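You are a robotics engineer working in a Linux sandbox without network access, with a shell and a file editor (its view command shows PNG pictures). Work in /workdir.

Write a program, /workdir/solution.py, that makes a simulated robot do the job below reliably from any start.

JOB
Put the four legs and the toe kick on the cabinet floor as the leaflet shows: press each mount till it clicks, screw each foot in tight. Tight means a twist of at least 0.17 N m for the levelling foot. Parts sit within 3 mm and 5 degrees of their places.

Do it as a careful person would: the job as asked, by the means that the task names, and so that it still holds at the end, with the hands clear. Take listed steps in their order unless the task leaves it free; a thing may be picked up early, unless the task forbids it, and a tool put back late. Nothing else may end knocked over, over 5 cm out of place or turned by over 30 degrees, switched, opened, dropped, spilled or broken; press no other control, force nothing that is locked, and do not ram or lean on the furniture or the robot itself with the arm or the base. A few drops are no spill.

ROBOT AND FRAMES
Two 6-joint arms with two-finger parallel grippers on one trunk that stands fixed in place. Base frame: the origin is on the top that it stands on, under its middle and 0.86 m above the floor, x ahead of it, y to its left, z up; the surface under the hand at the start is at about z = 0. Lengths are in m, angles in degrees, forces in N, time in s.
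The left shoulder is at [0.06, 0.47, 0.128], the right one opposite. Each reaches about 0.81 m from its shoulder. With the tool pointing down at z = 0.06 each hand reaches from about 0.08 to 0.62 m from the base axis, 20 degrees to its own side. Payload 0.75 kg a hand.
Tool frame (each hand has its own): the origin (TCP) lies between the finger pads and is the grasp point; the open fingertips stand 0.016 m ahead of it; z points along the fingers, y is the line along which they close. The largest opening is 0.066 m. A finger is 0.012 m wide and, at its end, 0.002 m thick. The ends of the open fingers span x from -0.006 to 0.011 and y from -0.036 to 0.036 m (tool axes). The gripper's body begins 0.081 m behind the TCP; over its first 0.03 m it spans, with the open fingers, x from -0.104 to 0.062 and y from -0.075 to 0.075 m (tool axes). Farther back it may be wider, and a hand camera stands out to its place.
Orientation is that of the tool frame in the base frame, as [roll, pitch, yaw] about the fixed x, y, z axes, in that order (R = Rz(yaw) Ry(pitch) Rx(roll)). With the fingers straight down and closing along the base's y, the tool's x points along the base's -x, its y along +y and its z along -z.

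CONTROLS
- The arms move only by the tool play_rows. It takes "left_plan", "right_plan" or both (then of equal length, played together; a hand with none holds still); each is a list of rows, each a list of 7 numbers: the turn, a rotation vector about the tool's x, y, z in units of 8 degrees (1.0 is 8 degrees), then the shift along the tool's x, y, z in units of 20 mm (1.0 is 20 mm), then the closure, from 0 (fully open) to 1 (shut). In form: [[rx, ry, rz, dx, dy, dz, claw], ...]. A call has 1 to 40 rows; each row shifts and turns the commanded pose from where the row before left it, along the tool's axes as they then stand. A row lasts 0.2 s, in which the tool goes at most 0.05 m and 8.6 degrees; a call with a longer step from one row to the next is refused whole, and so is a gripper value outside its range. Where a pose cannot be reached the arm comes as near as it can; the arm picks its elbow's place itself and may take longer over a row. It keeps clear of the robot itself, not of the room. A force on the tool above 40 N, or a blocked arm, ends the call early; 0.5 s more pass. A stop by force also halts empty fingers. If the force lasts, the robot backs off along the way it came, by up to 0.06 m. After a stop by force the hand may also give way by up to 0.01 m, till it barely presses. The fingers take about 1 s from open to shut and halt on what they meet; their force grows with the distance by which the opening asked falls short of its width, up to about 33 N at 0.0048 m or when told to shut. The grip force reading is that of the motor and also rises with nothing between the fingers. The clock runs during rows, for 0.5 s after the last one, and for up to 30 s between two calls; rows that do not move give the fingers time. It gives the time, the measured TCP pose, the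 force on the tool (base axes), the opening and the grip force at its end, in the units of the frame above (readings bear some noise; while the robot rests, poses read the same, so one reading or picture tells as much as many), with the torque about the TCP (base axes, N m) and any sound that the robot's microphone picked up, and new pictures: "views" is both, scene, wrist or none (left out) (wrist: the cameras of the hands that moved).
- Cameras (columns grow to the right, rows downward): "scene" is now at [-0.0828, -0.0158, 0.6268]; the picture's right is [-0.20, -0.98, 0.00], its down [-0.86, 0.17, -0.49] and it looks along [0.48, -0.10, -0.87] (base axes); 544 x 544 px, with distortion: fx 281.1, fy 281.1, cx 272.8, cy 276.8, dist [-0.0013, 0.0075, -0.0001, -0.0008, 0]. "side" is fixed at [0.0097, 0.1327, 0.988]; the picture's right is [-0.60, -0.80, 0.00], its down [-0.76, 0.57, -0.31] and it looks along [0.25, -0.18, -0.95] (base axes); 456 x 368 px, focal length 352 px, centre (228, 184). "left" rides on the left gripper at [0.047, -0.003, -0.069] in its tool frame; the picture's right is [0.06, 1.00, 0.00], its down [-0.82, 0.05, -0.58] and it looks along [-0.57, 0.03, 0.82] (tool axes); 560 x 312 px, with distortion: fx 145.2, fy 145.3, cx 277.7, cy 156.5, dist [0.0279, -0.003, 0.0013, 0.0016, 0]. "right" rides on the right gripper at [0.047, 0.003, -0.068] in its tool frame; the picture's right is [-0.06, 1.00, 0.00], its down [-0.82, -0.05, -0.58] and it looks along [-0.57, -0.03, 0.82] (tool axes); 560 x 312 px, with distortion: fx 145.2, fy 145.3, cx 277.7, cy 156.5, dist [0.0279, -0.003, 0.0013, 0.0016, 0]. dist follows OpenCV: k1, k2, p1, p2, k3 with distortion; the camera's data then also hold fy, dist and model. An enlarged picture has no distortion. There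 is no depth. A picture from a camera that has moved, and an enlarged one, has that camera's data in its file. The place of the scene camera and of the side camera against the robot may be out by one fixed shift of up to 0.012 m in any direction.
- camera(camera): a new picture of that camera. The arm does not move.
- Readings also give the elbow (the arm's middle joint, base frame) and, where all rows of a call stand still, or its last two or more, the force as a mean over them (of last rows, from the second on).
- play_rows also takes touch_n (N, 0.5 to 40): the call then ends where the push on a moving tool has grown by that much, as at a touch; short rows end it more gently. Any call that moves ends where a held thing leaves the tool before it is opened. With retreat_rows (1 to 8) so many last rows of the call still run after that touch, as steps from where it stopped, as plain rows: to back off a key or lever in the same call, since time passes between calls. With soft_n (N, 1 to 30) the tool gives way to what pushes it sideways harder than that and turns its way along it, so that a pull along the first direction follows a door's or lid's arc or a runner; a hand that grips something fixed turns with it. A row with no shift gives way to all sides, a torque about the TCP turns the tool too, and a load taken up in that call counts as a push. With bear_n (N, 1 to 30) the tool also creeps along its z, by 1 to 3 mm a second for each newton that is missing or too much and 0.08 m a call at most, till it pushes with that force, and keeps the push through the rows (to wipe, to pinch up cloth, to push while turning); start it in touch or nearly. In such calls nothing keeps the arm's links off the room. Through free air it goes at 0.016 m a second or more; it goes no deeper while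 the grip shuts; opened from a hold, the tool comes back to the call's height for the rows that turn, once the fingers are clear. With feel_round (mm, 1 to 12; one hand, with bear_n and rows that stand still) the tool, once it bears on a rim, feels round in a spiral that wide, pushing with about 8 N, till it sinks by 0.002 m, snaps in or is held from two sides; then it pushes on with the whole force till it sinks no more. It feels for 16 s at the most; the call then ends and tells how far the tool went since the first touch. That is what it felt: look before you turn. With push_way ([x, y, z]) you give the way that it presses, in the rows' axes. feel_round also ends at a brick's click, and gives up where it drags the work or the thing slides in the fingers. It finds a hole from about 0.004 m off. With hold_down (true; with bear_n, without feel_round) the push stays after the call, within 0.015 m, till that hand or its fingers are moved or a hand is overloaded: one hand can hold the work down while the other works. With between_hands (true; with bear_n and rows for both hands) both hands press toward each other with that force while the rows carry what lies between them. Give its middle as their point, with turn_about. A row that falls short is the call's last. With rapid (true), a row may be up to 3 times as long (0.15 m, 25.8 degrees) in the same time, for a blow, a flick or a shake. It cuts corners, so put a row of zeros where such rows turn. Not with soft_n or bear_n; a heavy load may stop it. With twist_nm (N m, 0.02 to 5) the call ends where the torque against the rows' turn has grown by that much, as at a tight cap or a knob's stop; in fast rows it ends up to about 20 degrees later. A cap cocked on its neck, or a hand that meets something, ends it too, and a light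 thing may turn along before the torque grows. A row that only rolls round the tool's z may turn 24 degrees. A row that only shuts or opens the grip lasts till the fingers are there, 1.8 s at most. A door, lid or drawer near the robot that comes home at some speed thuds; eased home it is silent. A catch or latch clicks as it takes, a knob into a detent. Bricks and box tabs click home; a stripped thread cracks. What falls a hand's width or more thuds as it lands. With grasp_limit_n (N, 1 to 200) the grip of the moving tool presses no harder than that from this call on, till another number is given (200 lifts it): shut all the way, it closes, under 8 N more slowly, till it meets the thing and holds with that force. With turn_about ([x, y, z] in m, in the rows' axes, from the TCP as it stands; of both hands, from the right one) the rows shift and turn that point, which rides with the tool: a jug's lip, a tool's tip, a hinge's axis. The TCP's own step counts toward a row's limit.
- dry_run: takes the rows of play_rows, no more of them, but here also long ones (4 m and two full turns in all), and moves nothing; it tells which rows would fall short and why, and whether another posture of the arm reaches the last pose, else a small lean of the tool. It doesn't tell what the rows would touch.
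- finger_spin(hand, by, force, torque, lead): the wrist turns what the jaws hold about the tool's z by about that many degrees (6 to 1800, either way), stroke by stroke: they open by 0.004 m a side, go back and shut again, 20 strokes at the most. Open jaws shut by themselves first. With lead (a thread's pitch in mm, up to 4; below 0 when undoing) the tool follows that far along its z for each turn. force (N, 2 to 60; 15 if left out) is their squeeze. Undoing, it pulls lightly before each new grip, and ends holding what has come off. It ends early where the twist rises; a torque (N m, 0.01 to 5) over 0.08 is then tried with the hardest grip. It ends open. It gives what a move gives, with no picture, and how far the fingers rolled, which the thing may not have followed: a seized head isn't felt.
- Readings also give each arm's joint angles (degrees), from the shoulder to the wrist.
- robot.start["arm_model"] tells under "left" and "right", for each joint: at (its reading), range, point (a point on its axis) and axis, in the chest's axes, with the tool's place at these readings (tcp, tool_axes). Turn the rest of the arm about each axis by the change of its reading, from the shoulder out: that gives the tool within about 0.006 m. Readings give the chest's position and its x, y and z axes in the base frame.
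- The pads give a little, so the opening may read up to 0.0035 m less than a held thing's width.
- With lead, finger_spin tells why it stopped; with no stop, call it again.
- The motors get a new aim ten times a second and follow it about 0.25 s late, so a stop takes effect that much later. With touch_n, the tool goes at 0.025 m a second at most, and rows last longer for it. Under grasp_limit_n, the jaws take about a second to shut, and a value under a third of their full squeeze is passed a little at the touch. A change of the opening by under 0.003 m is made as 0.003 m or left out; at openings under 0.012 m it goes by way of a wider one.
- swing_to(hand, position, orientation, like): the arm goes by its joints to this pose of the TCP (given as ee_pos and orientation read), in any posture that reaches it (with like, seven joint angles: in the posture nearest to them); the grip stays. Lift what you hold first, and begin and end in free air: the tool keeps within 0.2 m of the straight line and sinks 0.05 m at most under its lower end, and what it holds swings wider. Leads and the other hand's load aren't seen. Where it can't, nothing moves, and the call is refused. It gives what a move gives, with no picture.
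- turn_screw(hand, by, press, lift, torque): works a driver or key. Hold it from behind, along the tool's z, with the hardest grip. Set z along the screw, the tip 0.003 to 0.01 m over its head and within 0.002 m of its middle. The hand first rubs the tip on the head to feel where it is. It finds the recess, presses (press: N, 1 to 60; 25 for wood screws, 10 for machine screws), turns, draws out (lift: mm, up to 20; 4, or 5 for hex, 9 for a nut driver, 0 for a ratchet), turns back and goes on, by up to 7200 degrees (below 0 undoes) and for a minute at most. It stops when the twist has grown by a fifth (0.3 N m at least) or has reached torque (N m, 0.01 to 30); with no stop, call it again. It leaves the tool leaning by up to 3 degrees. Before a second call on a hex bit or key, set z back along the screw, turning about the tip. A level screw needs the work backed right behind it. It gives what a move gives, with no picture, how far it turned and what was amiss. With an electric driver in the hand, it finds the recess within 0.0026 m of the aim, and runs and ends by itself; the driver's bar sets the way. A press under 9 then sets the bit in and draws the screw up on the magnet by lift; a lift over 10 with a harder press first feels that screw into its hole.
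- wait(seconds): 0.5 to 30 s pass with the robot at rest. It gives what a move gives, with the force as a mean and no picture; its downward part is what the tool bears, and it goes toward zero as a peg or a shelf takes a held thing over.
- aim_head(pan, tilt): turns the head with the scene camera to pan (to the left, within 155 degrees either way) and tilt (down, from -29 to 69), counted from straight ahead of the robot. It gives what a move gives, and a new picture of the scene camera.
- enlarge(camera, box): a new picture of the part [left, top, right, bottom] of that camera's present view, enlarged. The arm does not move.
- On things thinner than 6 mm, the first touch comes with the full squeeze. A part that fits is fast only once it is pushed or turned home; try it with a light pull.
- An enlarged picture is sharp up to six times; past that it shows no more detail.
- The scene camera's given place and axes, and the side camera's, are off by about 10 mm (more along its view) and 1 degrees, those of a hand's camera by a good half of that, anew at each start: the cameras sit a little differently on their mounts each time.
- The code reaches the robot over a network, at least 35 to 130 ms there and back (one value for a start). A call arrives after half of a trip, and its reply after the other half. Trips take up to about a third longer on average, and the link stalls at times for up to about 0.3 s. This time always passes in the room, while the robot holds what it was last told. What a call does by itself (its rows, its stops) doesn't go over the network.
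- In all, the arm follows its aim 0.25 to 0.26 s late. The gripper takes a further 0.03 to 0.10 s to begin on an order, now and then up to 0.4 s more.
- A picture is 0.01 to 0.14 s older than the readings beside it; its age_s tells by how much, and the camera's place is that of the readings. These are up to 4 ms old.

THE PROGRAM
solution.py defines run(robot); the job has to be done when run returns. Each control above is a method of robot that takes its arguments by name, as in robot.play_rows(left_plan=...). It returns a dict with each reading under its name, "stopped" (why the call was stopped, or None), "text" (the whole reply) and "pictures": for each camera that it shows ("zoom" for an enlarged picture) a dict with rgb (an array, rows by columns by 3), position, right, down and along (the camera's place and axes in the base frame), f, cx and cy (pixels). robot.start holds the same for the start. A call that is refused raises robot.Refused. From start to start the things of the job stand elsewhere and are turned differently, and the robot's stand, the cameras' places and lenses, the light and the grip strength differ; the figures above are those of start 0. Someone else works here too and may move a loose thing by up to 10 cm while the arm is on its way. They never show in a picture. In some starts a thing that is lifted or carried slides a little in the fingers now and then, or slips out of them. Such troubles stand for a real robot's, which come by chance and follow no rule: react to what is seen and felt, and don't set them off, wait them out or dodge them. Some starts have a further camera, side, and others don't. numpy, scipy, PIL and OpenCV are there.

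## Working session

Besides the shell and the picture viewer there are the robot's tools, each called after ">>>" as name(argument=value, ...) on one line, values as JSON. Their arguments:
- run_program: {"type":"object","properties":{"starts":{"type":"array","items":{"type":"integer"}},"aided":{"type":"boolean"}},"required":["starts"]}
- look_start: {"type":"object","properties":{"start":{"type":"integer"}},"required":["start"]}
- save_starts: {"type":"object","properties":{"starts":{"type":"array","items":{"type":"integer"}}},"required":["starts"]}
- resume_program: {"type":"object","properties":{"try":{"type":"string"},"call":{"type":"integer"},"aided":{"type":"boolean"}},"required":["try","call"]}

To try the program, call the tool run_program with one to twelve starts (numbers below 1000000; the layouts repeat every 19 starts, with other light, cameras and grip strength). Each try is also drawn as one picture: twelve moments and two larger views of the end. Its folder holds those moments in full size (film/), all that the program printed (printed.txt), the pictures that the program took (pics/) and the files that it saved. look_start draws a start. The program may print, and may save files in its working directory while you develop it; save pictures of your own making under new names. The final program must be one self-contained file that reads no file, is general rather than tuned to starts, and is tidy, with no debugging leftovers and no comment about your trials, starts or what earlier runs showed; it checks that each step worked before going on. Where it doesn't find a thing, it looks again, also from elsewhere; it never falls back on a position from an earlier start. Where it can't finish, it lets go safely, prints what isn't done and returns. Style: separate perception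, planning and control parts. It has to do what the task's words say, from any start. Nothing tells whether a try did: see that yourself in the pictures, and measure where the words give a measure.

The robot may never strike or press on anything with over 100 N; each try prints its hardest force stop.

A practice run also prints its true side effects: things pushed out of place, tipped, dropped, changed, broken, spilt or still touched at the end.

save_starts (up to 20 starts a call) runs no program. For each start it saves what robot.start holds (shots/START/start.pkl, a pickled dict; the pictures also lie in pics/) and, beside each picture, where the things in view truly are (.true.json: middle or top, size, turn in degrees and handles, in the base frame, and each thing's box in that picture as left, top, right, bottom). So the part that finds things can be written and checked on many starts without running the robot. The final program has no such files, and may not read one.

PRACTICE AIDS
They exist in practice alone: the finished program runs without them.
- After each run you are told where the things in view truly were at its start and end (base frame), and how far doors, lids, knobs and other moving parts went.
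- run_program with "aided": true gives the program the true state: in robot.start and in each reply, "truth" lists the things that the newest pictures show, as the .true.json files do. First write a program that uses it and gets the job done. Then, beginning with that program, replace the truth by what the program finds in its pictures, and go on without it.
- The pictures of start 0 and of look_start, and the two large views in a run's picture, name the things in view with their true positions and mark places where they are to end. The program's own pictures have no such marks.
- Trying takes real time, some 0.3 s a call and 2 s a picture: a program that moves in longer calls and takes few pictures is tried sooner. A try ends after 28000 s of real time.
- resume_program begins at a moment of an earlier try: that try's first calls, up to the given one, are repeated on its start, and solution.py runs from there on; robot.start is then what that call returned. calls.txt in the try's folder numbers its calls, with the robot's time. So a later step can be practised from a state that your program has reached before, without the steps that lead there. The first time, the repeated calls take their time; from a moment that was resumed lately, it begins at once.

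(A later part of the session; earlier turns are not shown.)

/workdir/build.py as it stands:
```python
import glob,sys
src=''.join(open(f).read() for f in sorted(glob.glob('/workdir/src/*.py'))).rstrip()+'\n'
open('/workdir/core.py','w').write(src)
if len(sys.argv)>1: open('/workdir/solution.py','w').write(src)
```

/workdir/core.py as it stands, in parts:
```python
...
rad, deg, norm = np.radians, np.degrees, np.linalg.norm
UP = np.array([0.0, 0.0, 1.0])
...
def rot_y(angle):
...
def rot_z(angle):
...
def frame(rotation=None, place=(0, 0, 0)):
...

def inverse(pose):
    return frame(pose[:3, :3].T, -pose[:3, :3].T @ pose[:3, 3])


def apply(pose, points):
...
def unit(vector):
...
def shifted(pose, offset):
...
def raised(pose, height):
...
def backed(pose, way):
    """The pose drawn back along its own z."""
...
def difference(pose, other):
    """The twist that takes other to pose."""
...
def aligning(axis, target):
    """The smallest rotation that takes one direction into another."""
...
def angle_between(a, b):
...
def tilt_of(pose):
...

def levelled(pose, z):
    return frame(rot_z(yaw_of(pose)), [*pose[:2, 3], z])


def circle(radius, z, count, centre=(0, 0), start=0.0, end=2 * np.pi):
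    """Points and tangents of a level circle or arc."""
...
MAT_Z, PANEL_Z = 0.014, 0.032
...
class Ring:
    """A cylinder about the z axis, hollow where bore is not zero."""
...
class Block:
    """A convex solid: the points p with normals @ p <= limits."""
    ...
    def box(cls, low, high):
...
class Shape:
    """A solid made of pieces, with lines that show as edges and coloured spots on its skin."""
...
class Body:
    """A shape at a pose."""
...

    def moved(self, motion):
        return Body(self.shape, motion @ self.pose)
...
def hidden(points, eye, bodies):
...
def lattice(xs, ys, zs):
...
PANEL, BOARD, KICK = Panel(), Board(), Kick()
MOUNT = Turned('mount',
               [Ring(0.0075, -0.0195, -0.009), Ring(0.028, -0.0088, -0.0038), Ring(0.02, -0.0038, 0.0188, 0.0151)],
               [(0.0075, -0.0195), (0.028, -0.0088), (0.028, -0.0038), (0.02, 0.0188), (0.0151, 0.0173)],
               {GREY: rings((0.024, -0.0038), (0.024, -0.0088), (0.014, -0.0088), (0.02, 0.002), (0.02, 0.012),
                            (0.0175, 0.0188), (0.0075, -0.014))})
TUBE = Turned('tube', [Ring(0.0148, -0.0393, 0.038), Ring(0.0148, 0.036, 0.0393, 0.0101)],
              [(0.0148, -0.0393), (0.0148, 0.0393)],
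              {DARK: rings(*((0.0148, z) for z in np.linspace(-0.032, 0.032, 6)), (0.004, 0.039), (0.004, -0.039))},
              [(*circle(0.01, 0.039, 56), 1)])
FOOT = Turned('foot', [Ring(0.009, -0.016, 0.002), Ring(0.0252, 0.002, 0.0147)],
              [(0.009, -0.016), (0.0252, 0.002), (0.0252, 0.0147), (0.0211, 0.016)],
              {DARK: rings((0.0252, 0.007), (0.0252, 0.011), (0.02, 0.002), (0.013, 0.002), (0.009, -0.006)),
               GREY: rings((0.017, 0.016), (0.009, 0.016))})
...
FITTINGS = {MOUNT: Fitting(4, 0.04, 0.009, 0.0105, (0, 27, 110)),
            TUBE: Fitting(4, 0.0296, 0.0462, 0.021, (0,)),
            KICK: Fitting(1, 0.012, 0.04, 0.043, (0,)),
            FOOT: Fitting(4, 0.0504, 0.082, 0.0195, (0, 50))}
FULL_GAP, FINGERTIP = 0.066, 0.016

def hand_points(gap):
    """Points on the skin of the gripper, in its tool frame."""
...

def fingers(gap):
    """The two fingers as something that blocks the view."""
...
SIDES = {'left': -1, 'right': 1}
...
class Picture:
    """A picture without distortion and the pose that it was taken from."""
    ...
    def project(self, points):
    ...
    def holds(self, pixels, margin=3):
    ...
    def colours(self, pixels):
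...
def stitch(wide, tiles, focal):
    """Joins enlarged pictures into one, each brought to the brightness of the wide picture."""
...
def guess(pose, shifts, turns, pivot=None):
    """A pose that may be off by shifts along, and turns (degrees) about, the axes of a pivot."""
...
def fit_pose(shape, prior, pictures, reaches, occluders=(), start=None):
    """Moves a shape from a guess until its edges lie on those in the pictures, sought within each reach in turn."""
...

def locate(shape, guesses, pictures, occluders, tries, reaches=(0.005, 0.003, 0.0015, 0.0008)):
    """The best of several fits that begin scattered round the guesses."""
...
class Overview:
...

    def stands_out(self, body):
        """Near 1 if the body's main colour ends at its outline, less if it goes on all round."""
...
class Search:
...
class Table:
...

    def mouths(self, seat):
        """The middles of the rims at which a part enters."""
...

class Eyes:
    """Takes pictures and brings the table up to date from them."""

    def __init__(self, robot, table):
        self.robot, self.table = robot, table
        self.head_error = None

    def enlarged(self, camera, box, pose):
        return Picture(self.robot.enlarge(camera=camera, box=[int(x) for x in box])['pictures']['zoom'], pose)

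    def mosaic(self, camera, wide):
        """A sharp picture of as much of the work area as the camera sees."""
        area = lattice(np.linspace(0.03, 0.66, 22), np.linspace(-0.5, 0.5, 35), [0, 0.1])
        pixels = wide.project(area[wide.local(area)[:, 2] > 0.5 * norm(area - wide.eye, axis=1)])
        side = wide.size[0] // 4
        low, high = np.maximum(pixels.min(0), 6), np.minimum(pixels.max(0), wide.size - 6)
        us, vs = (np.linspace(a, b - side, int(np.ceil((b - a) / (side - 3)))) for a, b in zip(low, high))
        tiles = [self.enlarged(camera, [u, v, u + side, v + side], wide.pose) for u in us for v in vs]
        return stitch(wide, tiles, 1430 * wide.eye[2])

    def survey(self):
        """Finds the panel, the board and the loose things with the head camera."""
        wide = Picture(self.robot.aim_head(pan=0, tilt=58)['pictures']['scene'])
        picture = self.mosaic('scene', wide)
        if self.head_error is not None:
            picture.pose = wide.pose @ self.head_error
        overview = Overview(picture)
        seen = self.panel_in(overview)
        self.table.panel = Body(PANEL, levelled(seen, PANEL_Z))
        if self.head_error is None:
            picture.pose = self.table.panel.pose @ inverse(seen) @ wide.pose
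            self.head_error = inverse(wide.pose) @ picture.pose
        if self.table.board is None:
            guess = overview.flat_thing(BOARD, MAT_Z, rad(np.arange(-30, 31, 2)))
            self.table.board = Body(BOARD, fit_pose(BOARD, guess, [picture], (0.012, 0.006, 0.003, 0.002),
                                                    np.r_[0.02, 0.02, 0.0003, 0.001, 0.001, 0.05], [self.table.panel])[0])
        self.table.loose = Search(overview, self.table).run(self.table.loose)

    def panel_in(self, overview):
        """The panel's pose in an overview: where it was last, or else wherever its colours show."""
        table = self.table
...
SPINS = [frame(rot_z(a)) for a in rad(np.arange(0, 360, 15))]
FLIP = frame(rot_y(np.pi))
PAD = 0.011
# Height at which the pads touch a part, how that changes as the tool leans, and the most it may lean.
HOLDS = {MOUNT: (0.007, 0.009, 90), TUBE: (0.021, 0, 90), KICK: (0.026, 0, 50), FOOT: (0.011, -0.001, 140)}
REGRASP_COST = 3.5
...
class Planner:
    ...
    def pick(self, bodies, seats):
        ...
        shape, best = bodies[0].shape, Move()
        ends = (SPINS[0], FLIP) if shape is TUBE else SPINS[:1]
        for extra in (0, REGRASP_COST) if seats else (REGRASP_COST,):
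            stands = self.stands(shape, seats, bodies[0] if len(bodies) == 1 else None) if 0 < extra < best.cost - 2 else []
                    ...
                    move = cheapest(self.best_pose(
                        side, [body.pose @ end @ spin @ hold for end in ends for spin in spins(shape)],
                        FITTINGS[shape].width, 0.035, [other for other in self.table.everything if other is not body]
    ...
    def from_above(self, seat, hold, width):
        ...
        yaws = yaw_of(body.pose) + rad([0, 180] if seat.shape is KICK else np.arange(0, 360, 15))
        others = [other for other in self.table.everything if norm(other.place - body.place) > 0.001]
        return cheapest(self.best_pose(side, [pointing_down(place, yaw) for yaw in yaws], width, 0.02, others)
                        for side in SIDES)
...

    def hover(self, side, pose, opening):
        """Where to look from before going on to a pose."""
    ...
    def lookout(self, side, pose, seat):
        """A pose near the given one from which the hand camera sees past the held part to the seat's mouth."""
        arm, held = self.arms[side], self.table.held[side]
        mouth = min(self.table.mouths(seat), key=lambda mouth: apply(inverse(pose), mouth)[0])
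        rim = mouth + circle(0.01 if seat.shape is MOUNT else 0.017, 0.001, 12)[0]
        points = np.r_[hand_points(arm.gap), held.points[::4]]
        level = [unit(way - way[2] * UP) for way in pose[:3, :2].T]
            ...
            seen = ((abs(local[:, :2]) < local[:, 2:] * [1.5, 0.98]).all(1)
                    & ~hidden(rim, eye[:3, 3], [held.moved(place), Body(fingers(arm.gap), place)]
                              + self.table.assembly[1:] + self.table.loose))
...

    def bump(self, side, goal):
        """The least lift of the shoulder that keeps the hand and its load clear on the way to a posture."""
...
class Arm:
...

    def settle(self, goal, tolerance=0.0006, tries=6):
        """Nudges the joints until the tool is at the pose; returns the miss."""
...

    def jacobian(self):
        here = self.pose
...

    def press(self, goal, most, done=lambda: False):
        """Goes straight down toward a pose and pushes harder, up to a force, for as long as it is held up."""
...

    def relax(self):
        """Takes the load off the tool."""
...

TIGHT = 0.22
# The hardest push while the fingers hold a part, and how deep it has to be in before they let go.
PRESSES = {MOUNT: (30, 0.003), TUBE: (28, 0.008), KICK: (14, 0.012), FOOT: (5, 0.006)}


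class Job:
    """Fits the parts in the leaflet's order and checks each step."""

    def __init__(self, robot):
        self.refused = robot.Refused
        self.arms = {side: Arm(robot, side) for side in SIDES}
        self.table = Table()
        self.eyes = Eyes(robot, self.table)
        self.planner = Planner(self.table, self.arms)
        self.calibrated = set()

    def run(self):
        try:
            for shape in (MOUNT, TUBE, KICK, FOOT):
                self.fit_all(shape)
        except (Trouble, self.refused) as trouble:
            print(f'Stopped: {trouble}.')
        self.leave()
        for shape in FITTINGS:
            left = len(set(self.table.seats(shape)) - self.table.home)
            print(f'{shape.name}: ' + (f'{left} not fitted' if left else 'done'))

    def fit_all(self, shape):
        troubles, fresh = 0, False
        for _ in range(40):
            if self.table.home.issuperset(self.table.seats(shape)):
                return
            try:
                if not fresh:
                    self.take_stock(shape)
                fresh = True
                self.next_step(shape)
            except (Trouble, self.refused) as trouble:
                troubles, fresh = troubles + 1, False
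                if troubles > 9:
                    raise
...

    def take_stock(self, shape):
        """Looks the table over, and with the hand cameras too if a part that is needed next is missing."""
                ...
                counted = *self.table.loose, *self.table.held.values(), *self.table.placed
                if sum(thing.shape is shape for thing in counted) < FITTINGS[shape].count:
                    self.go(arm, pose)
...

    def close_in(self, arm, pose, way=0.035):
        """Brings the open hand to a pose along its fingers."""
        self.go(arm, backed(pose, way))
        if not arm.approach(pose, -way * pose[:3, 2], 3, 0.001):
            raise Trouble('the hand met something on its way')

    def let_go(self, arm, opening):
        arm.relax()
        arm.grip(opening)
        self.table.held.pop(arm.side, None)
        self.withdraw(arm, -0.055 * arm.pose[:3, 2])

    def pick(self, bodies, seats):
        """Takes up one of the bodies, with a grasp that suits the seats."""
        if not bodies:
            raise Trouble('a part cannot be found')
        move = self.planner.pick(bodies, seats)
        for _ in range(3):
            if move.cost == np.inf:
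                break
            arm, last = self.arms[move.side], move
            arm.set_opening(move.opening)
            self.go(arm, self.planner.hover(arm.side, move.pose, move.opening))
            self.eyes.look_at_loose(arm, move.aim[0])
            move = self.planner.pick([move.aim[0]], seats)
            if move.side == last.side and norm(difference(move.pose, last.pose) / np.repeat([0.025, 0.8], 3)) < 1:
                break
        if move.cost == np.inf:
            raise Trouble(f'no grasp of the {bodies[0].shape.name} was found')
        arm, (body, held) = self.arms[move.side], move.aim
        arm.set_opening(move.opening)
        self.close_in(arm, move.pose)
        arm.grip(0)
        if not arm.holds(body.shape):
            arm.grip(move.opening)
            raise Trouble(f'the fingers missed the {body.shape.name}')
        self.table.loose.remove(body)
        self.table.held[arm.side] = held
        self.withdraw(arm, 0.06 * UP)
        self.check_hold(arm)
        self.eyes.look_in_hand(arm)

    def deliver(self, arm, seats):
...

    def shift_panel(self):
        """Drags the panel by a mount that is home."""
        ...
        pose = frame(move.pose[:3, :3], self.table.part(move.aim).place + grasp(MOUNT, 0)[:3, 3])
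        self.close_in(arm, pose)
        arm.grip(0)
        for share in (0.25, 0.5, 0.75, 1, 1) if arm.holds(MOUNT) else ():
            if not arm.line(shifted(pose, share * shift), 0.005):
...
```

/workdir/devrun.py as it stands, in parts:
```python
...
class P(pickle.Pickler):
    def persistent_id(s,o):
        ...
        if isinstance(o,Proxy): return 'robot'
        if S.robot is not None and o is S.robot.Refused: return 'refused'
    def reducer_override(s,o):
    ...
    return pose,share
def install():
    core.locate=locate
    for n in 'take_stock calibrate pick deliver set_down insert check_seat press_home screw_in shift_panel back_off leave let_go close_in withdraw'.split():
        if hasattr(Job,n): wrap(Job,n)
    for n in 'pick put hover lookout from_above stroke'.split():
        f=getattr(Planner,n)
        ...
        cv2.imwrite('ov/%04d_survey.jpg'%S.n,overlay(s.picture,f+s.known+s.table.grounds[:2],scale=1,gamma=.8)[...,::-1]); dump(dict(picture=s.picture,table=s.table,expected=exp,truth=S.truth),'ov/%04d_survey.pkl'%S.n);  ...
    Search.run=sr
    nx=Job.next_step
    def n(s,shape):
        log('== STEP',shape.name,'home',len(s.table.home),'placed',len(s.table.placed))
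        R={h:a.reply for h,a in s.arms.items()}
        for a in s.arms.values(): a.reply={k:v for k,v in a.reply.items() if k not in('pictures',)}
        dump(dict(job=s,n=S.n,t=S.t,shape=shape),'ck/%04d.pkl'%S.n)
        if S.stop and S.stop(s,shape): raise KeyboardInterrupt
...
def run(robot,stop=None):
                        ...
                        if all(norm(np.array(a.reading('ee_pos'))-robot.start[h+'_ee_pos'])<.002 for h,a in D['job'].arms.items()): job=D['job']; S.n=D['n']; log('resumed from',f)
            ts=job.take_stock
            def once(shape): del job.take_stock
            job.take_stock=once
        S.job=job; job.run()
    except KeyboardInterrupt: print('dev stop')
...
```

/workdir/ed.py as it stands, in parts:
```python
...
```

```bash
cd /workdir; export OMP_NUM_THREADS=1; python - <<'E'
from ed import *
between('20','def fingers(gap):',None,'''def gripper(gap):
    """The gripper as something that blocks the view."""
    limits = [0.017, -gap / 2 - 0.0002, gap / 2 + 0.01, 0.0153, 0.0103, 0.06]
    fingers = [Block([[0, 0, 1], [0, -s, -0.075], [0, s, 0.42], [1, 0, 0.36], [-1, 0, 0.36], [0, 0, -1]], limits)
               for s in (1, -1)]
    return Shape('gripper', fingers + [Block.box([-0.035, -0.075, -0.115], [0.035, 0.075, -0.081]),
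                                       Block.box([-0.11, -0.022, -0.135], [-0.035, 0.022, -0.094]),
                                       Ring(0.04, -0.24, -0.115)])


''')
sub('60','Body(fingers(arm.gap), place)','Body(gripper(arm.gap), place)')
sub('55','''    def mouths(self, seat):''','''    def covered(self, seat):
        return any(seat in self.supports(other) for other in self.placed)

    def due(self):
        """The kind of part that is to be fitted next, or None."""
        return next((shape for shape in FITTINGS if not self.home.issuperset(self.seats(shape))), None)

    def mouths(self, seat):''')
between('55','class Eyes:',None,'''class Eyes:
    """Takes pictures and brings the table up to date from them."""

    FINE = (0.003, 0.0015, 0.0008, 0.0005)

    def __init__(self, robot, table):
        self.robot, self.table = robot, table
        self.head = self.head_error = None

    def enlarged(self, camera, box, pose):
        return Picture(self.robot.enlarge(camera=camera, box=[int(x) for x in box])['pictures']['zoom'], pose)

    def mosaic(self, camera, wide):
        """A sharp picture of as much of the work area as the camera sees."""
        area = lattice(np.linspace(0.03, 0.66, 22), np.linspace(-0.5, 0.5, 35), [0, 0.1])
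        pixels = wide.project(area[wide.local(area)[:, 2] > 0.5 * norm(area - wide.eye, axis=1)])
        side = wide.size[0] // 4
        low, high = np.maximum(pixels.min(0), 6), np.minimum(pixels.max(0), wide.size - 6)
        us, vs = (np.linspace(a, b - side, int(np.ceil((b - a) / (side - 3)))) for a, b in zip(low, high))
        tiles = [self.enlarged(camera, [u, v, u + side, v + side], wide.pose) for u in us for v in vs]
        return stitch(wide, tiles, 1430 * wide.eye[2])

    def survey(self):
        """Finds the panel, the board and the loose things with the head camera, and checks the placed ones."""
        table = self.table
        self.head = Picture(self.robot.aim_head(pan=0, tilt=58)['pictures']['scene'])
        picture = self.mosaic('scene', self.head)
        if self.head_error is not None:
            picture.pose = self.head.pose @ self.head_error
        overview = Overview(picture)
        seen = self.panel_in(overview)
        table.panel = Body(PANEL, levelled(seen, PANEL_Z))
        if self.head_error is None:
            picture.pose = table.panel.pose @ inverse(seen) @ self.head.pose
            self.head_error = inverse(self.head.pose) @ picture.pose
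        self.head.pose = picture.pose
        if table.board is None:
            rough = guess(overview.flat_thing(BOARD, MAT_Z, rad(np.arange(-30, 31, 2))), [0.02, 0.02, 3e-4], [0.06, 0.06, 3])
            table.board = Body(BOARD, fit_pose(BOARD, rough, [picture], (0.012, 0.006, 0.003, 0.002), [table.panel]).pose)
        for seat in [seat for seat in table.placed if not table.covered(seat)]:
            if overview.lacks(table.part(seat), table.assembly):
                if seat not in table.home:
                    del table.placed[seat]
                table.home.discard(seat)
        table.loose = Search(overview, table).run(table.loose)

    def panel_in(self, overview):
        """The panel's pose in an overview: where it was last, or else wherever its colours show."""
        table = self.table
        spread = (0.03, 2.3) if self.head_error is None else ([0.03, 0.03, 3e-4], [0.06, 0.06, 6])
        for anew in (False, True) if table.panel else (True,):
            pose = (overview.flat_thing(PANEL, PANEL_Z, rad(np.arange(0, 360, 3))) if anew
                    else levelled(table.panel.pose, PANEL_Z))
            parts = [Body(seat.shape, pose @ part) for seat, part in table.placed.items()]
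            fit = fit_pose(PANEL, guess(pose, *spread), [overview.picture], (0.02, 0.012, 0.006, 0.003, 0.0015, 0.001), parts)
            if fit.share > (0.45 if anew else 0.7):
                return fit.pose
        raise Trouble('the cabinet floor is not in sight')

    def survey_from(self, arm):
        """Searches for the missing things with a hand camera."""
        wide = Picture(self.robot.camera(camera=arm.side)['pictures'][arm.side], arm.eye)
        search = Search(Overview(self.mosaic(arm.side, wide)), self.table)
        search.known += self.table.loose
        self.table.loose += search.run([])

    def whole(self, arm):
        return self.enlarged(arm.side, [0, 0, *arm.lens.size], arm.eye)

    def close_up(self, arm, place, radius):
        """A hand camera's picture of a ball of space."""
        lens = arm.lens
        local = apply(inverse(arm.eye), place)
        half = np.clip(lens.focal * radius * norm(local) / local[2] ** 2, 30, lens.size[1] / 2)
        middle = np.clip(lens.centre + lens.focal * local[:2] / local[2], half, lens.size - half)
        return self.enlarged(arm.side, np.r_[middle - half, middle + half], arm.eye)

    def from_head(self, arm, body):
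        """The head camera's picture of a body and the panel, placed so that the panel is where the table has it."""
        panel = self.table.panel
        pixels = self.head.project(np.r_[body.points, apply(panel.pose, [side[0][0] for side in PANEL.sides])])
        half = min(np.ptp(pixels, axis=0).max() / 2 + 5, self.head.size[0] / 2)
        middle = np.clip((pixels.min(0) + pixels.max(0)) / 2, half, self.head.size - half)
        picture = self.enlarged('scene', np.r_[middle - half, middle + half], self.head.pose)
        fit = locate(PANEL, [guess(panel.pose, [0.003, 0.003, 0.001], [0.1, 0.1, 0.6])], [picture], self.in_the_way(arm), 4)
        if fit.share > 0.4:
            picture.pose = panel.pose @ inverse(fit.pose) @ picture.pose
        return picture

    def views(self, arm, body, margin):
        """Pictures of a body. A hand sees the toe kick only edge-on, so there the head helps."""
        if any(thing.shape is KICK for thing in (body, *self.table.held.values())):
            return [self.whole(arm), self.from_head(arm, body)]
        return [self.close_up(arm, body.place, body.shape.radius + margin)]

    def in_the_way(self, arm, but=None):
        """All that may hide something while this arm is at work."""
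        bodies = self.table.assembly[1:] + self.table.loose + [Body(gripper(arm.gap), arm.pose)]
        if arm.side in self.table.held:
            bodies.append(self.table.held[arm.side].moved(arm.pose))
        return [body for body in bodies if but is None or not body.same(but)]

    def panel_pictures(self, arm):
        width, height = arm.lens.size
        return [self.whole(arm), self.enlarged(arm.side, [0.23 * width, 0, 0.77 * width, 0.535 * height], arm.eye)]

    def calibrate(self, arm, looks):
        """Fits an arm's model to pairs of joints and pictures of the panel; tells whether they agree."""
        model, panel = arm.model, self.table.panel.pose
        for spread, first in ((0.015, 0), (0.005, 2), (0.002, 3)):
            sightings = []
            for joints, pictures in looks:
                hand = model.pose(joints)
                for picture in pictures:
                    picture.pose = hand @ model.camera
                fit = locate(PANEL, [guess(panel, spread, 170 * spread)], pictures,
                             [Body(gripper(arm.gap), hand)] + self.table.loose, 20,
                             (0.02, 0.012, 0.006, 0.003, 0.0015, 0.0007)[first:])
                if fit.share > 0.5:
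                    sightings.append((joints, panel @ inverse(fit.pose) @ hand @ model.camera))
            misses = model.calibrate(sightings) if sightings else []
        return len(misses) > 4 and np.median(misses) < 0.0015

    def look_at_loose(self, arm, body):
        """Measures a loose thing from close by: as it was, as standing upright, or else turned in any way."""
        shape, pictures = body.shape, self.views(arm, body, 0.02)
        others = self.in_the_way(arm, body) + [self.table.board]
        stands = tilt_of(body.pose) < 7
        fit = locate(shape, [guess(uprighted(body.pose), [0.005, 0.005, 0.0012], [0.6, 0.6, 1.5]) if stands
                             else guess(body.pose, 0.006, 9)], pictures, others, 25)
        if fit.share < 0.7 and shape is not KICK:
            poses = [fit.pose, body.pose] + [resting(shape, frame(turn, body.place), arm.eye[:3, 3], self.table.grounds)
                                             for turn in attitudes(shape, 30)]
            fit = locate(shape, [guess(pose, 0.009, 13) for pose in poses], pictures, others, 3)
        if fit.share < (0.45 if shape is KICK else 0.6):
            raise Trouble(f'the {shape.name} is not where it was')
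        body.pose = fit.pose

    def look_at_end(self, arm, tube):
        """Finds out whether the end of a fallen tube that faces the camera is the bored one."""
        picture, others = self.views(arm, tube, 0.02)[0], self.in_the_way(arm, tube)
        facing = tube.pose if tube.axis @ (picture.eye - tube.place) > 0 else tube.pose @ FLIP
        fit = locate(TUBE, [guess(pose, 0.005, 6) for pose in (facing, facing @ FLIP)], [picture], others, 12)
        if fit.share < 0.55:
            raise Trouble('the tube is not where it was')
        facing = fit.pose if fit.pose[:3, 2] @ facing[:3, 2] > 0 else fit.pose @ FLIP
        inner, outer = (np.median(picture.colours(picture.project(apply(facing, circle(r, TUBE.half, 24)[0]))[None]))
                        for r in (0.005, 0.0125))
        tube.pose = facing if inner < 0.75 * outer else facing @ FLIP

    def look_in_hand(self, arm):
        """Measures how the hand holds its part; tells whether it was made out."""
        held = self.table.held[arm.side]
        body = held.moved(arm.pose)
        pictures, others = self.views(arm, body, 0.006), self.in_the_way(arm, body)
        turns = np.array([1, 2, 0.7] if held.shape is KICK else [2, 4, 2])
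        for scale, reaches, enough in ((1, self.FINE, 0.68), (3.5, (0.005, *self.FINE), 0.55)):
            prior = guess(body.pose, [0.003 * scale, 0.0015, 0.003 * scale], turns * [1, scale, 1], backed(arm.pose, -PAD))
            fit = locate(held.shape, [prior], pictures, others, 20, reaches)
            if fit.share > enough - 0.15 * (held.shape is KICK):
                held.pose = inverse(arm.pose) @ fit.pose
                return True
        return False

    def look_at_panel(self, arm, places=()):
        """Measures the panel as this hand sees it now, most exactly round the given places."""
        pictures = [self.whole(arm)] + [self.close_up(arm, place, 0.035) for place in places]
        prior = guess(levelled(self.table.panel.pose, PANEL_Z), [0.005, 0.005, 0.002], [0.35, 0.35, 1.2])
        fit = locate(PANEL, [prior], pictures, self.in_the_way(arm), 12, (0.008, 0.004, 0.002, 0.001, 0.0006))
        if fit.share < 0.6:
            raise Trouble('the cabinet floor is not where it was')
        self.table.panel.pose = fit.pose

    def look_at_placed(self, arm, seat):
        """Measures a part in its seat; tells whether it was found there."""
        table, shape = self.table, seat.shape
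        body = table.part(seat)
        pictures, others = self.views(arm, body, 0.008), self.in_the_way(arm, body)
        pose = raised(table.target(seat), table.standing_out(seat))
        turns = np.array([1, 1, 0.3]) if shape is KICK else 1.5
        for scale in (1, 2.5):
            prior = guess(pose, [0.0015, 0.0015, 0.001 if seat in table.home else 0.003 * scale], turns * scale,
                          frame(None, pose[:3, 3] - 0.7 * shape.half * UP))
            fit = locate(shape, [prior], pictures, others, 20, self.FINE)
            if fit.share > (0.45 if shape is KICK else 0.6) and fit.count > 25:
                table.placed[seat] = inverse(table.panel.pose) @ fit.pose
                return True
        return False


''')
sub('20','''    def moved(self, motion):''','''    def same(self, other):
        return self.shape is other.shape and norm(self.place - other.place) < 0.001

    def moved(self, motion):''')
sub('10','''def levelled(pose, z):''','''def uprighted(pose):
    return frame(aligning(pose[:3, 2], UP) @ pose[:3, :3], pose[:3, 3])


def levelled(pose, z):''')
sub('10','''def inverse(pose):''','''FLIP = frame(rot_y(np.pi))


def inverse(pose):''')
sub('60',"FLIP = frame(rot_y(np.pi))\nPAD = 0.011\n","")
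sub('20',"FULL_GAP, FINGERTIP = 0.066, 0.016","# The gripper's widest opening, and how far its fingertips and the middles of its pads lie ahead of the tool's origin.\nFULL_GAP, FINGERTIP, PAD = 0.066, 0.016, 0.011")
sub('50','''    def stands_out(self, body):''','''    def lacks(self, body, things):
        """Whether a body that should be in sight does not show."""
        others = [thing for thing in things if not thing.same(body)]
        fit = fit_pose(body.shape, guess(body.pose, 0.002, 2), [self.picture], (0.003, 0.002, 0.0015), others)
        colour, in_sight = self.colour_share(Body(body.shape, fit.pose), others)
        return in_sight > 0.35 and fit.share * colour < 0.25

    def stands_out(self, body):''')
# planner
sub('60',"        ends = (SPINS[0], FLIP) if shape is TUBE else SPINS[:1]\n","")
sub('60',"[body.pose @ end @ spin @ hold for end in ends for spin in spins(shape)]","[body.pose @ spin @ hold for spin in spins(shape)]")
sub('60',"""        others = [other for other in self.table.everything if norm(other.place - body.place) > 0.001]
        return cheapest""","""        others = [other for other in self.table.everything if not other.same(body)]
        return cheapest""")
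sub('60',"""        others = [other for other in self.table.everything if norm(other.place - body.place) > 0.001]
        rolls""","""        others = [other for other in self.table.everything if not other.same(body)]
        rolls""")
sub('60','''    def bump(self, side, goal):''','''    def end_view(self, tube):
        """The best way to look into one end of a fallen tube."""
        moves, others = [], [body for body in self.table.everything if body is not tube]
        for side, arm in self.arms.items():
            for end, height, yaw in lattice([1, -1], [0.13, 0.17], [0, -1, 1]):
                way = end * tube.axis
                mouth, level = tube.place + TUBE.half * way, unit(way * [1, 1, 0])
                pose = pointing_down([0, 0, 0], np.arctan2(-level[1], -level[0]) + 0.6 * yaw)
                eye = mouth + (height + 0.069 - mouth[2]) * (UP + 0.75 * level)
                pose = shifted(pose, eye - apply(pose, arm.model.camera[:3, 3]))
                if (way @ unit(eye - mouth) > 0.45 and not hidden(mouth[None], eye, others)
                        and clearance(apply(pose, hand_points(FULL_GAP)), others) > 0.012):
                    moves.append(Move(self.strain(side, pose) + 5 * height + 0.3 * abs(yaw), side, pose))
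        return cheapest(moves)

    def bump(self, side, goal):''')
sub('60','''        arm, held = self.arms[side], self.table.held[side]
        mouth = min(self.table.mouths(seat), key=lambda mouth: apply(inverse(pose), mouth)[0])
        rim = mouth + circle(0.01 if seat.shape is MOUNT else 0.017, 0.001, 12)[0]''','''        arm, held = self.arms[side], self.table.held[side]
        if seat.shape is KICK:
            return raised(pose, FITTINGS[KICK].travel + 0.03)
        rim = self.table.mouths(seat) + circle(0.01 if seat.shape is MOUNT else 0.017, 0.001, 12)[0]''')
# arm
between('70','    def settle(self','    def jacobian(self','''    def settle(self, goal, way, tolerance, tries=5):
        """Nudges the joints until the tool is at the pose, less exactly along the way; returns the miss."""
        for left in range(tries, -1, -1):
            miss = difference(goal, self.pose)
            shift = miss[:3] - np.clip(miss[:3] @ unit(way), -0.0012, 0.0012) * unit(way)
            askew = deg(norm(miss[3:])) > 0.9
            if not left or norm(shift) < tolerance and not askew:
                break
            joints = self.model.joints(goal)
            error = joints - self.joints if askew and joints is not None else self.shift_error(shift)
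            heading = np.where(abs(error) > rad(0.03), np.sign(error), 0)
            slack = abs(heading - self.heading) * heading * DEAD_BAND * 0.6
            self.heading = np.where(heading != 0, heading, self.heading)
            aim = self.aim + slack + error * abs(heading)
            if not self.command([aim, aim]):
                break
        return norm(shift)

    def approach(self, goal, way, steps, tolerance):
        """Comes to a pose from the offset way in steps, each correcting the one before; tells whether it got there."""
        for share in np.linspace(1, 0, steps + 1)[1:]:
            pose = shifted(goal, share * way)
            if not self.line(pose) or norm(pose[:3, 3] - self.pose[:3, 3]) > 0.009:
                return False
        return self.settle(goal, way, tolerance) < 0.003

''')
between('70','    def press(self','    def relax(self','''    def press(self, goal, most, done=lambda: False, pivot=None):
        """Goes straight down toward a pose and pushes harder, up to a force, for as long as it is held up.

        With a pivot, it twists to and fro about the upright through that point when it is held up short of the pose."""
        rate = np.linalg.lstsq(self.jacobian(), -np.r_[UP, 0, 0, 0], rcond=0.01)[0]
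        heading = np.where(abs(rate) > 0.4, np.sign(rate), self.heading)
        lead = self.aim - self.joints + DEAD_BAND * (heading - self.heading)
        self.heading, force, drift, twist, pose = heading, 0.0, np.zeros(3), rad(7), goal
        step = np.clip(most / 7, 2.5, 4)
        while force <= most + 6 and not done():
            miss = pose[:3, 3] - self.pose[:3, 3]
            drift = np.clip(drift + 0.5 * miss * [1, 1, 0], -0.003, 0.003)
            joints = self.model.joints(shifted(pose, drift - (miss[2] + 0.003) * UP))
            if joints is None or miss[2] > 0.004 or norm(miss[:2]) > 0.008:
                break
            if not self.command([joints + lead + self.give(-force * UP)] * 2):
                break
            progress = pose[2, 3] - self.pose[2, 3] - miss[2]
            if progress > 0.0045:
                force = max(0, force - step)
            elif progress < 0.0012:
                if self.reading('ft_force')[2] > most:
                    break
                force += step
                if pivot is not None and force > 18 and miss[2] < -0.0015:
                    twist = -twist
                    pose = frame(rot_z(twist), pivot) @ shifted(goal, -pivot)

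''')
between('80','TIGHT = ','    def take_stock(self','''TIGHT = 0.22
# The hardest push while the fingers hold a part, and how deep it has to be in before they let go.
PRESSES = {MOUNT: (27, 0.003), TUBE: (27, 0.008), KICK: (10, 0.012), FOOT: (9, 0.006)}


class Job:
    """Fits the parts in the leaflet's order and checks each step."""

    def __init__(self, robot):
        self.failures = Trouble, robot.Refused
        self.arms = {side: Arm(robot, side) for side in SIDES}
        self.table = Table()
        self.eyes = Eyes(robot, self.table)
        self.planner = Planner(self.table, self.arms)
        self.calibrated = set()
        self.fumbles = 0

    def run(self):
        self.work()
        self.leave()
        for shape in FITTINGS:
            left = len(set(self.table.seats(shape)) - self.table.home)
            print(f'{shape.name}: ' + (f'{left} not fitted' if left else 'done'))

    def work(self):
        """Takes step after step. The table is looked over for each kind of part, after each trouble and at the end."""
        looked_for, most, troubles = [], 0, 0
        for _ in range(120):
            shape = self.table.due()
            try:
                if looked_for != [shape]:
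                    self.take_stock(shape)
                    looked_for = [shape]
                elif shape is None:
                    return
                else:
                    self.next_step(shape)
            except self.failures as trouble:
                print(f'Trouble: {trouble}.')
                looked_for, troubles, self.fumbles = [], troubles + 1, self.fumbles + 1
                self.back_off()
            if len(self.table.home) > most:
                most, troubles = len(self.table.home), 0
            if troubles > 8:
                return

    def next_step(self, shape):
        table = self.table
        free = [seat for seat in table.seats(shape) if seat not in table.placed]
        unfinished = [seat for seat in table.seats(shape) if seat in table.placed and seat not in table.home]
        track = self.planner.panel_track() if shape is MOUNT else []
        if track:
            free = [seat for seat in free if self.planner.workable(table.mouths(seat)).all()]
        if table.held:
            side, held = next(iter(table.held.items()))
            self.deliver(self.arms[side], free if held.shape is shape and self.fumbles < 3 else [])
        elif unfinished:
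            (self.screw_in if shape is FOOT else self.press_home)(unfinished[0])
        elif track and table.home and (not free or len(table.home) > 1):
            blocking = [body for body in table.loose if body.shape is not KICK and clearance(body.points, track) < 0]
            if blocking:
                self.pick(blocking[:1], [])
            else:
                self.shift_panel()
        else:
            self.pick([body for body in table.loose if body.shape is shape], free)

''')
sub('80','''                if sum(thing.shape is shape for thing in counted) < FITTINGS[shape].count:''','''                if shape and sum(thing.shape is shape for thing in counted) < FITTINGS[shape].count:''')
between('80','    def close_in(self','    def shift_panel(self','''    def close_in(self, arm, pose, way=0.035):
        """Brings the open hand to a pose along its fingers."""
        if not arm.approach(pose, -way * pose[:3, 2], 3, 0.001):
            raise Trouble('the hand met something on its way')

    def let_go(self, arm, opening):
        arm.relax()
        arm.grip(opening)
        self.table.held.pop(arm.side, None)
        self.withdraw(arm, -0.055 * arm.pose[:3, 2])

    def choose(self, bodies, seats):
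        """Chooses one of the bodies and a grasp that suits the seats, and measures it from there."""
        if not bodies:
            raise Trouble('a part cannot be found')
        move, last, looked_into = self.planner.pick(bodies, seats), Move(), False
        for _ in range(5):
            if move.cost == np.inf:
                break
            body = move.aim[0]
            if body.shape is TUBE and abs(tilt_of(body.pose) - 90) < 70 and not looked_into:
                view = self.planner.end_view(body)
                if view.cost < np.inf:
                    self.go(self.arms[view.side], view.pose)
                    self.eyes.look_at_end(self.arms[view.side], body)
                looked_into, last = True, Move()
            elif move.side == last.side and norm(difference(move.pose, last.pose) / np.repeat([0.025, 0.8], 3)) < 1:
                return move
            else:
                arm, last = self.arms[move.side], move
                arm.set_opening(move.opening)
                self.go(arm, self.planner.hover(arm.side, move.pose, move.opening))
                self.eyes.look_at_loose(arm, body)
            move = self.planner.pick([body], seats)
        raise Trouble(f'no grasp of the {bodies[0].shape.name} was found')

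    def pick(self, bodies, seats):
        move = self.choose(bodies, seats)
        arm, (body, held) = self.arms[move.side], move.aim
        arm.set_opening(move.opening)
        self.go(arm, backed(move.pose, 0.035))
        before = body.place
        self.eyes.look_at_loose(arm, body)
        if norm(body.place - before) > 0.006:
            raise Trouble(f'the {body.shape.name} has moved')
        self.close_in(arm, shifted(move.pose, body.place - before))
        arm.grip(0)
        if not arm.holds(body.shape):
            arm.grip(move.opening)
            raise Trouble(f'the fingers missed the {body.shape.name}')
        self.table.loose.remove(body)
        self.table.held[arm.side], self.fumbles = held, 0
        self.withdraw(arm, 0.06 * UP)
        self.check_hold(arm)
        self.eyes.look_in_hand(arm)

    def deliver(self, arm, seats):
        self.check_hold(arm)
        move = self.planner.put(arm.side, seats)
        if move.cost == np.inf:
            raise Trouble(f'there is no way to put the {self.table.held[arm.side].shape.name} down')
        (self.set_down if move.aim is None else self.insert)(arm, move)

    def set_down(self, arm, move):
        held = self.table.held[arm.side]
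        rest = move.pose @ held.pose
        self.go(arm, raised(move.pose, 0.045))
        self.eyes.look_in_hand(arm)
        pose = self.tool_pose(arm, rest)
        if not arm.approach(raised(pose, 0.004), 0.04 * UP, 3, 0.0015):
            raise Trouble('the hand met something on its way')
        arm.press(pose, 5)
        self.table.loose.append(held.moved(arm.pose))
        self.let_go(arm, move.opening)

    def tool_pose(self, arm, target):
        """The tool's pose that brings the held part to the target, a round part with the least turn."""
        held = self.table.held[arm.side]
        now = arm.pose @ held.pose
        turn = target[:3, :3] if held.shape is KICK else aligning(now[:3, 2], target[:3, 2]) @ now[:3, :3]
        return frame(turn, target[:3, 3]) @ inverse(held.pose)

    def line_up(self, arm, seat, pose):
        """Measures the held part and its seat, and brings it just over the mouth; returns the tool's pose at home."""
        table, travel = self.table, FITTINGS[seat.shape].travel
        self.go(arm, self.planner.lookout(arm.side, pose, seat))
        self.eyes.look_at_panel(arm, table.mouths(seat) if seat.shape is MOUNT else ())
        seen = [self.eyes.look_at_placed(arm, below) for below in table.supports(seat)]
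        if seen and not any(seen) and not self.fumbles:
            raise Trouble(f'the seat of the {seat.shape.name} cannot be made out')
        if not self.eyes.look_in_hand(arm):
            raise Trouble(f'the {seat.shape.name} cannot be made out in the hand')
        self.go(arm, raised(self.tool_pose(arm, table.target(seat)), travel + 0.016))
        self.eyes.look_in_hand(arm)
        pose = self.tool_pose(arm, table.target(seat))
        arm.approach(raised(pose, travel + 0.004), 0.012 * UP, 2, 0.0006)
        self.check_hold(arm)
        return pose

    def insert(self, arm, move):
        """Puts the held part into its seat and pushes it down."""
        table, seat, pose = self.table, move.aim, move.pose
        shape, travel, (force, depth) = seat.shape, FITTINGS[seat.shape].travel, PRESSES[seat.shape]
        for _ in range(3):
            pose, target = self.line_up(arm, seat, pose), table.target(seat)
            arm.heard = ''
            arm.press(pose, force, lambda: 'snap' in arm.heard, target[:3, 3] if shape is TUBE else None)
            arm.relax()
            held = arm.holds(shape) and self.eyes.look_in_hand(arm)
            placed = arm.pose @ table.held[arm.side].pose
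            if placed[2, 3] - target[2, 3] < travel - depth or not arm.holds(shape):
                break
            self.withdraw(arm, (travel + 0.015) * UP)
        else:
            raise Trouble(f'the {shape.name} would not go in')
        table.placed[seat] = inverse(table.panel.pose) @ placed
        self.let_go(arm, move.opening)
        self.check_seat(arm, seat)
        if table.standing_out(seat) < 0.0018 and shape is not FOOT and (shape is not MOUNT or 'snap' in arm.heard):
            table.home.add(seat)

    def check_seat(self, arm, seat):
        self.eyes.look_at_panel(arm)
        if not self.eyes.look_at_placed(arm, seat):
            raise Trouble(f'the {seat.shape.name} is not in its seat')

    def press_home(self, seat):
        """Presses a placed part down with the shut fingers."""
        top = grasp(seat.shape, 0)[:3, 3] * [1, 1, 0] + (seat.shape.half + FINGERTIP + 0.004) * UP
        move = self.planner.from_above(seat, frame(None, top), 0)
        if move.cost == np.inf:
            raise Trouble(f'no arm can press on the {seat.shape.name}')
        arm = self.arms[move.side]
        arm.set_opening(0.04)
        self.go(arm, self.planner.hover(arm.side, move.pose, 0.04))
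        self.check_seat(arm, seat)
        place = apply(self.table.part(seat).pose, top)
        pose = frame(move.pose[:3, :3], place - 0.0025 * move.pose[:3, 0])
        arm.grip(0)
        self.go(arm, backed(pose, 0.02))
        self.close_in(arm, pose, 0.02)
        arm.heard = ''
        arm.press(raised(pose, -0.025 - self.table.standing_out(seat)), 15 if seat.shape is KICK else 30,
                  lambda: 'snap' in arm.heard, place if seat.shape is TUBE else None)
        arm.relax()
        self.withdraw(arm, 0.06 * UP)
        arm.grip(0.04)
        self.check_seat(arm, seat)
        if self.table.standing_out(seat) > 0.0022:
            raise Trouble(f'the {seat.shape.name} does not go down')
        self.table.home.add(seat)

    def screw_in(self, seat):
        """Turns a foot, stroke by stroke, until it is down and has twice withstood the twist.

        A push down, and at the end a little sideways, keeps the tube from turning along."""
        table = self.table
        side, first, stroke = self.planner.stroke(seat)
        arm = self.arms[side]
        arm.set_opening(FULL_GAP)
        self.go(arm, self.planner.hover(side, self.planner.on_foot(side, seat, first), FULL_GAP))
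        self.check_seat(arm, seat)
        pose = self.planner.on_foot(side, seat, first)
        self.go(arm, backed(pose, 0.025))
        self.close_in(arm, pose, 0.025)
        sideways = self.planner.firm_way(side, seat)
        stops, stalls = 0, 0
        while stops < 2:
            height = table.standing_out(seat)
            last = height < 0.0032 or stalls > 0
            turn = min(stroke, 45 if stops else max(0, height) / PITCH * 360 + 100)
            arm.grip(0)
            if not arm.holds(FOOT) or stalls > 6:
                arm.grip(FULL_GAP)
                raise Trouble('the foot does not get tight')
            arm.push(last * min(3 + stalls, 8) * sideways - (22 if last else 16) * UP)
            stopped = not arm.roll(turn, 11 if last else 20, twist_nm=TIGHT)
            arm.relax()
            arm.grip(FULL_GAP)
            arm.roll(deg(first - arm.joints[5]))
            if not self.eyes.look_at_placed(arm, seat):
                raise Trouble('the foot is not in its seat')
            stops = stops + 1 if stopped and table.standing_out(seat) < 0.0015 else 0
            stalls += not stops and height - table.standing_out(seat) < 0.5 * PITCH * turn / 360
            if stops < 2:
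                arm.settle(self.planner.on_foot(side, seat, first), UP, 0.001, 3)
        self.withdraw(arm, 0.05 * UP)
        self.check_seat(arm, seat)
        table.home.add(seat)

''')
sub('80',"            held = arm.holds(shape) and self.eyes.look_in_hand(arm)\n","            self.eyes.look_in_hand(arm)\n")
sub('80',"TIGHT = 0.22\n","TIGHT, PITCH = 0.22, 0.003\n")
sub('80','''        self.close_in(arm, pose)
        arm.grip(0)
        for share''','''        self.go(arm, backed(pose, 0.035))
        self.close_in(arm, pose)
        arm.grip(0)
        for share''')
sub('80','except (Trouble, self.refused) as trouble:\n                print(f\'The {arm.side}','except self.failures as trouble:\n                print(f\'The {arm.side}')
sub('60','''    def hover(self, side''','''    def on_foot(self, side, seat, roll):
        """The tool's pose to turn a foot, with the wrist at the given roll."""
        joints = self.upright(side, self.table.part(seat).place + grasp(FOOT, 0)[:3, 3], roll)
        if joints is None:
            raise Trouble('the foot is out of reach')
        return self.arms[side].model.pose(joints)

    def firm_way(self, side, seat):
        """The level way, rather toward the panel's middle, in which an arm is stiffest at a seat."""
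        place = self.table.part(seat).place
        way = unit((place - self.arms[side].model.shoulder) * [1, 1, 0])
        return way if way @ (self.table.panel.place - place) > 0 else -way

    def hover(self, side''')
# devrun
between('devrun.py','def locate(shape','def install','''def locate(shape,guesses,pictures,occluders,tries,*a):
    t=time.process_time(); fit=_locate(shape,guesses,pictures,occluders,tries,*a); pose,share=fit[:2]; g=guesses[0].pose; d=difference(pose,g); who=sys._getframe(1).f_code.co_name.replace('look_','')
    log('  LOC',who,shape.name,'share %.2f/%d'%fit[1:],'at',mm(pose[:3,3]),'tilt %.1f'%tilt_of(pose),'d',mm(d[:3]),'%.1f°'%angle_between(pose[:3,2],g[:3,2]),'cpu %.1f'%(time.process_time()-t),truth_of(shape,pose))
    tag='ov/%04d_%s'%(S.n,shape.name.split()[-1])
    if who!='calibrate': dump(dict(shape=shape,guesses=guesses,pictures=pictures,who=who,occluders=[b for b in occluders],tries=tries,more=a,pose=pose,share=share,truth=S.truth),tag+'.pkl')
    return fit
''')
sub('devrun.py',"'take_stock calibrate pick deliver","'take_stock calibrate pick line_up deliver")
sub('devrun.py',"'pick put hover lookout from_above stroke'","'pick put from_above stroke end_view'")
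sub('devrun.py',"        if S.robot is not None and o is S.robot.Refused","        if S.robot is not None and o is S.robot.Refused")
sub('devrun.py','''            ts=job.take_stock
            def once(shape): del job.take_stock
            job.take_stock=once
''','''            job.failures=Trouble,robot.Refused; job.fumbles=0
''')
sub('devrun.py',"    Search.run=sr\n","""    Search.run=sr
    lk=Overview.lacks
    def lacks(s,body,things):
        others=[t for t in things if not t.same(body)]; fit=fit_pose(body.shape,guess(body.pose,.002,2),[s.picture],(.003,.002,.0015),others)
        r=lk(s,body,things); log('   SEAT',desc(body),'share %.2f'%fit.share,'colour %.2f sight %.2f'%s.colour_share(Body(body.shape,fit.pose),others),'LACKS'*int(r)); return r
    Overview.lacks=lacks
""")
E
python build.py; python -m pyflakes core.py 2>&1 | head; cat t8.py | head -40; cat t11.py; cat solution.py
```

```text
python3.13: No module named pyflakes
from dev import *
import time,sys
ks=[int(x) for x in sys.argv[1:]] or range(19); ims=[]
for k,p in mosaics():
    if k not in ks: continue
    T=alltruth(k); t0=time.time(); O=Overview(p)
    G=O.flat_thing(PANEL,PANEL_Z,rad(np.arange(0,360,3)))
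    F,sh,n=fit_pose(PANEL,G,[p],(.02,.012,.006,.003,.0015,.001),np.r_[[.03]*3,[.04]*3])
    t=[t for t in T if 'panel' in t['name']][0]; Tp=frame(rot_z(rad(t['yaw'])),np.r_[t['centre'][:2],.032]); e=difference(F,Tp); p.pose=Tp@inverse(F)@p.pose
    G=O.flat_thing(BOARD,MAT_Z,rad(np.arange(-30,31,2)))
    B,bs,n=fit_pose(BOARD,G,[p],(.012,.006,.003,.002),np.r_[.02,.02,.0003,.001,.001,.05],[Body(PANEL,Tp)])
    print(k,end=' ')
    tb=Table(); tb.panel=Body(PANEL,Tp); tb.board=Body(BOARD,B)
    found=Search(O,tb).run([]); print('t %.1f'%(time.time()-t0),len(found),'minq %.2f'%min(f.quality for f in found),'panel share %.2f'%sh)
    pickle.dump((Tp,B,[(f.shape.name,f.pose) for f in found]),open('lay/%d.pkl'%k,'wb'))
    for f in found:
        c=f.place if f.shape is not KICK else apply(f.pose,[0,.0145,0])
        t=min([t for t in T if f.shape.name in t['name']],key=lambda t:norm(c-t['centre'])); d=(c-t['centre'])*1000; dt=tilt_of(f.pose)-t['tilt']
        if f.shape is TUBE: dt=min(tilt_of(f.pose),180-tilt_of(f.pose))-min(t['tilt'],180-t['tilt'])
        if norm(d)>7 or abs(dt)>13 or f.quality<.45: print('    ',f.shape.name,'q %.2f'%f.quality,t['centre'],t['tilt'],d.round(),'dtilt %.0f'%dt)
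    for t in T:
        if t['name'] in ('leg mount','leg tube','levelling foot') and min(norm(f.place-t['centre']) for f in found)>.03: print('    MISSING',t['name'],t['centre'],t['tilt'])
from dev import *
import core,time,sys
SH={s.name:s for s in FITTINGS}
st=pickle.load(open('shots/0/start.pkl','rb'))
class R:
    start=st
    class Refused(Exception): pass
class FArm(Arm):
    def __init__(s,side):
        Arm.__init__(s,R,side); s.g=.066; s.job=None; s.dist=0
    @property
    def gap(s):
        h=s.job.table.held.get(s.side)
        return FITTINGS[h.shape].width-.001 if h else FULL_GAP*(1-s.claw)
    def command(s,aims,**o):
        s.aim=aims[-1].copy(); return True
    def follow(s,path,**o):
        s.dist+=len(path)*.2+.7
        s.joints=path[-1].copy(); s.read_pose=s.model.read_pose(s.joints); s.aim=s.joints.copy(); return True
    def settle(s,goal,*a): return 0
    def press(s,goal,most,done=None):
        if most!=34: s.follow([s.model.joints(goal)])
        s.heard+='snap'
    def relax(s): pass
    def push(s,f): pass
    def roll(s,angle,*a,**o):
        s.joints[5]+=rad(angle); return 'twist_nm' not in o
    def grip(s,o): s.set_opening(o)
    def holds(s,shape): return True
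class FEyes:
    def __getattr__(s,n): return lambda *a,**k: True
class FJob(Job):
    def __init__(s,k):
        s.refused=R.Refused; s.arms={h:FArm(h) for h in SIDES}; s.table=t=Table(); s.eyes=FEyes(); s.planner=Planner(t,s.arms); s.calibrated=set(SIDES)
        for a in s.arms.values(): a.job=s
        Tp,B,L=pickle.load(open('lay/%d.pkl'%k,'rb')); t.panel=Body(PANEL,Tp); t.board=Body(BOARD,B); t.loose=[Body(SH[n],p) for n,p in L]
        s.log=[]
        print(k,'views',[len(list(s.planner.panel_views(h))) for h in SIDES],'shift',s.planner.panel_shift())
    def pick(s,b,seats):
        t0=time.process_time(); m=s.planner.pick(b,seats); dt=time.process_time()-t0
        s.log.append('%s:%s%.1f/%d°(%.1fs)'%(b[0].shape.name[:1 if b[0].shape is not KICK else 5] if b else '-',m.side and m.side[0],m.cost,180-tilt_of(m.pose) if m.side else 0,dt))
        Job.pick(s,b,seats)
    def set_down(s,a,m):
        s.log.append('DOWN%d°'%tilt_of(m.pose@s.table.held[a.side].pose)); Job.set_down(s,a,m)
    def insert(s,a,m):
        s.log.append('>%d/%d°'%(m.aim.hole,180-tilt_of(m.pose))); Job.insert(s,a,m)
    def screw_in(s,seat):
        side,f,n=s.planner.stroke(seat); s.log.append('S%s%d'%(side[0],n)); Job.screw_in(s,seat)
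    def shift_panel(s):
        s.log.append('SHIFT'); Job.shift_panel(s)
if __name__=='__main__':
  for k in [int(x) for x in sys.argv[1:]]:
    t0=time.process_time(); j=FJob(k)
    import io,contextlib
    b=io.StringIO()
    with contextlib.redirect_stdout(b): j.run()
    out=[l for l in b.getvalue().splitlines() if not l.endswith('done')]
    print('  ',' '.join(j.log)); print('   cpu %.0f move %.0f'%(time.process_time()-t0,sum(a.dist for a in j.arms.values())),out[:2],out[-3:] if len(out)>2 else '',flush=True)
import sys; sys.path.insert(0,'/workdir')
import devrun
def run(robot): devrun.run(robot,lambda j,s: devrun.S.t>1300)
```

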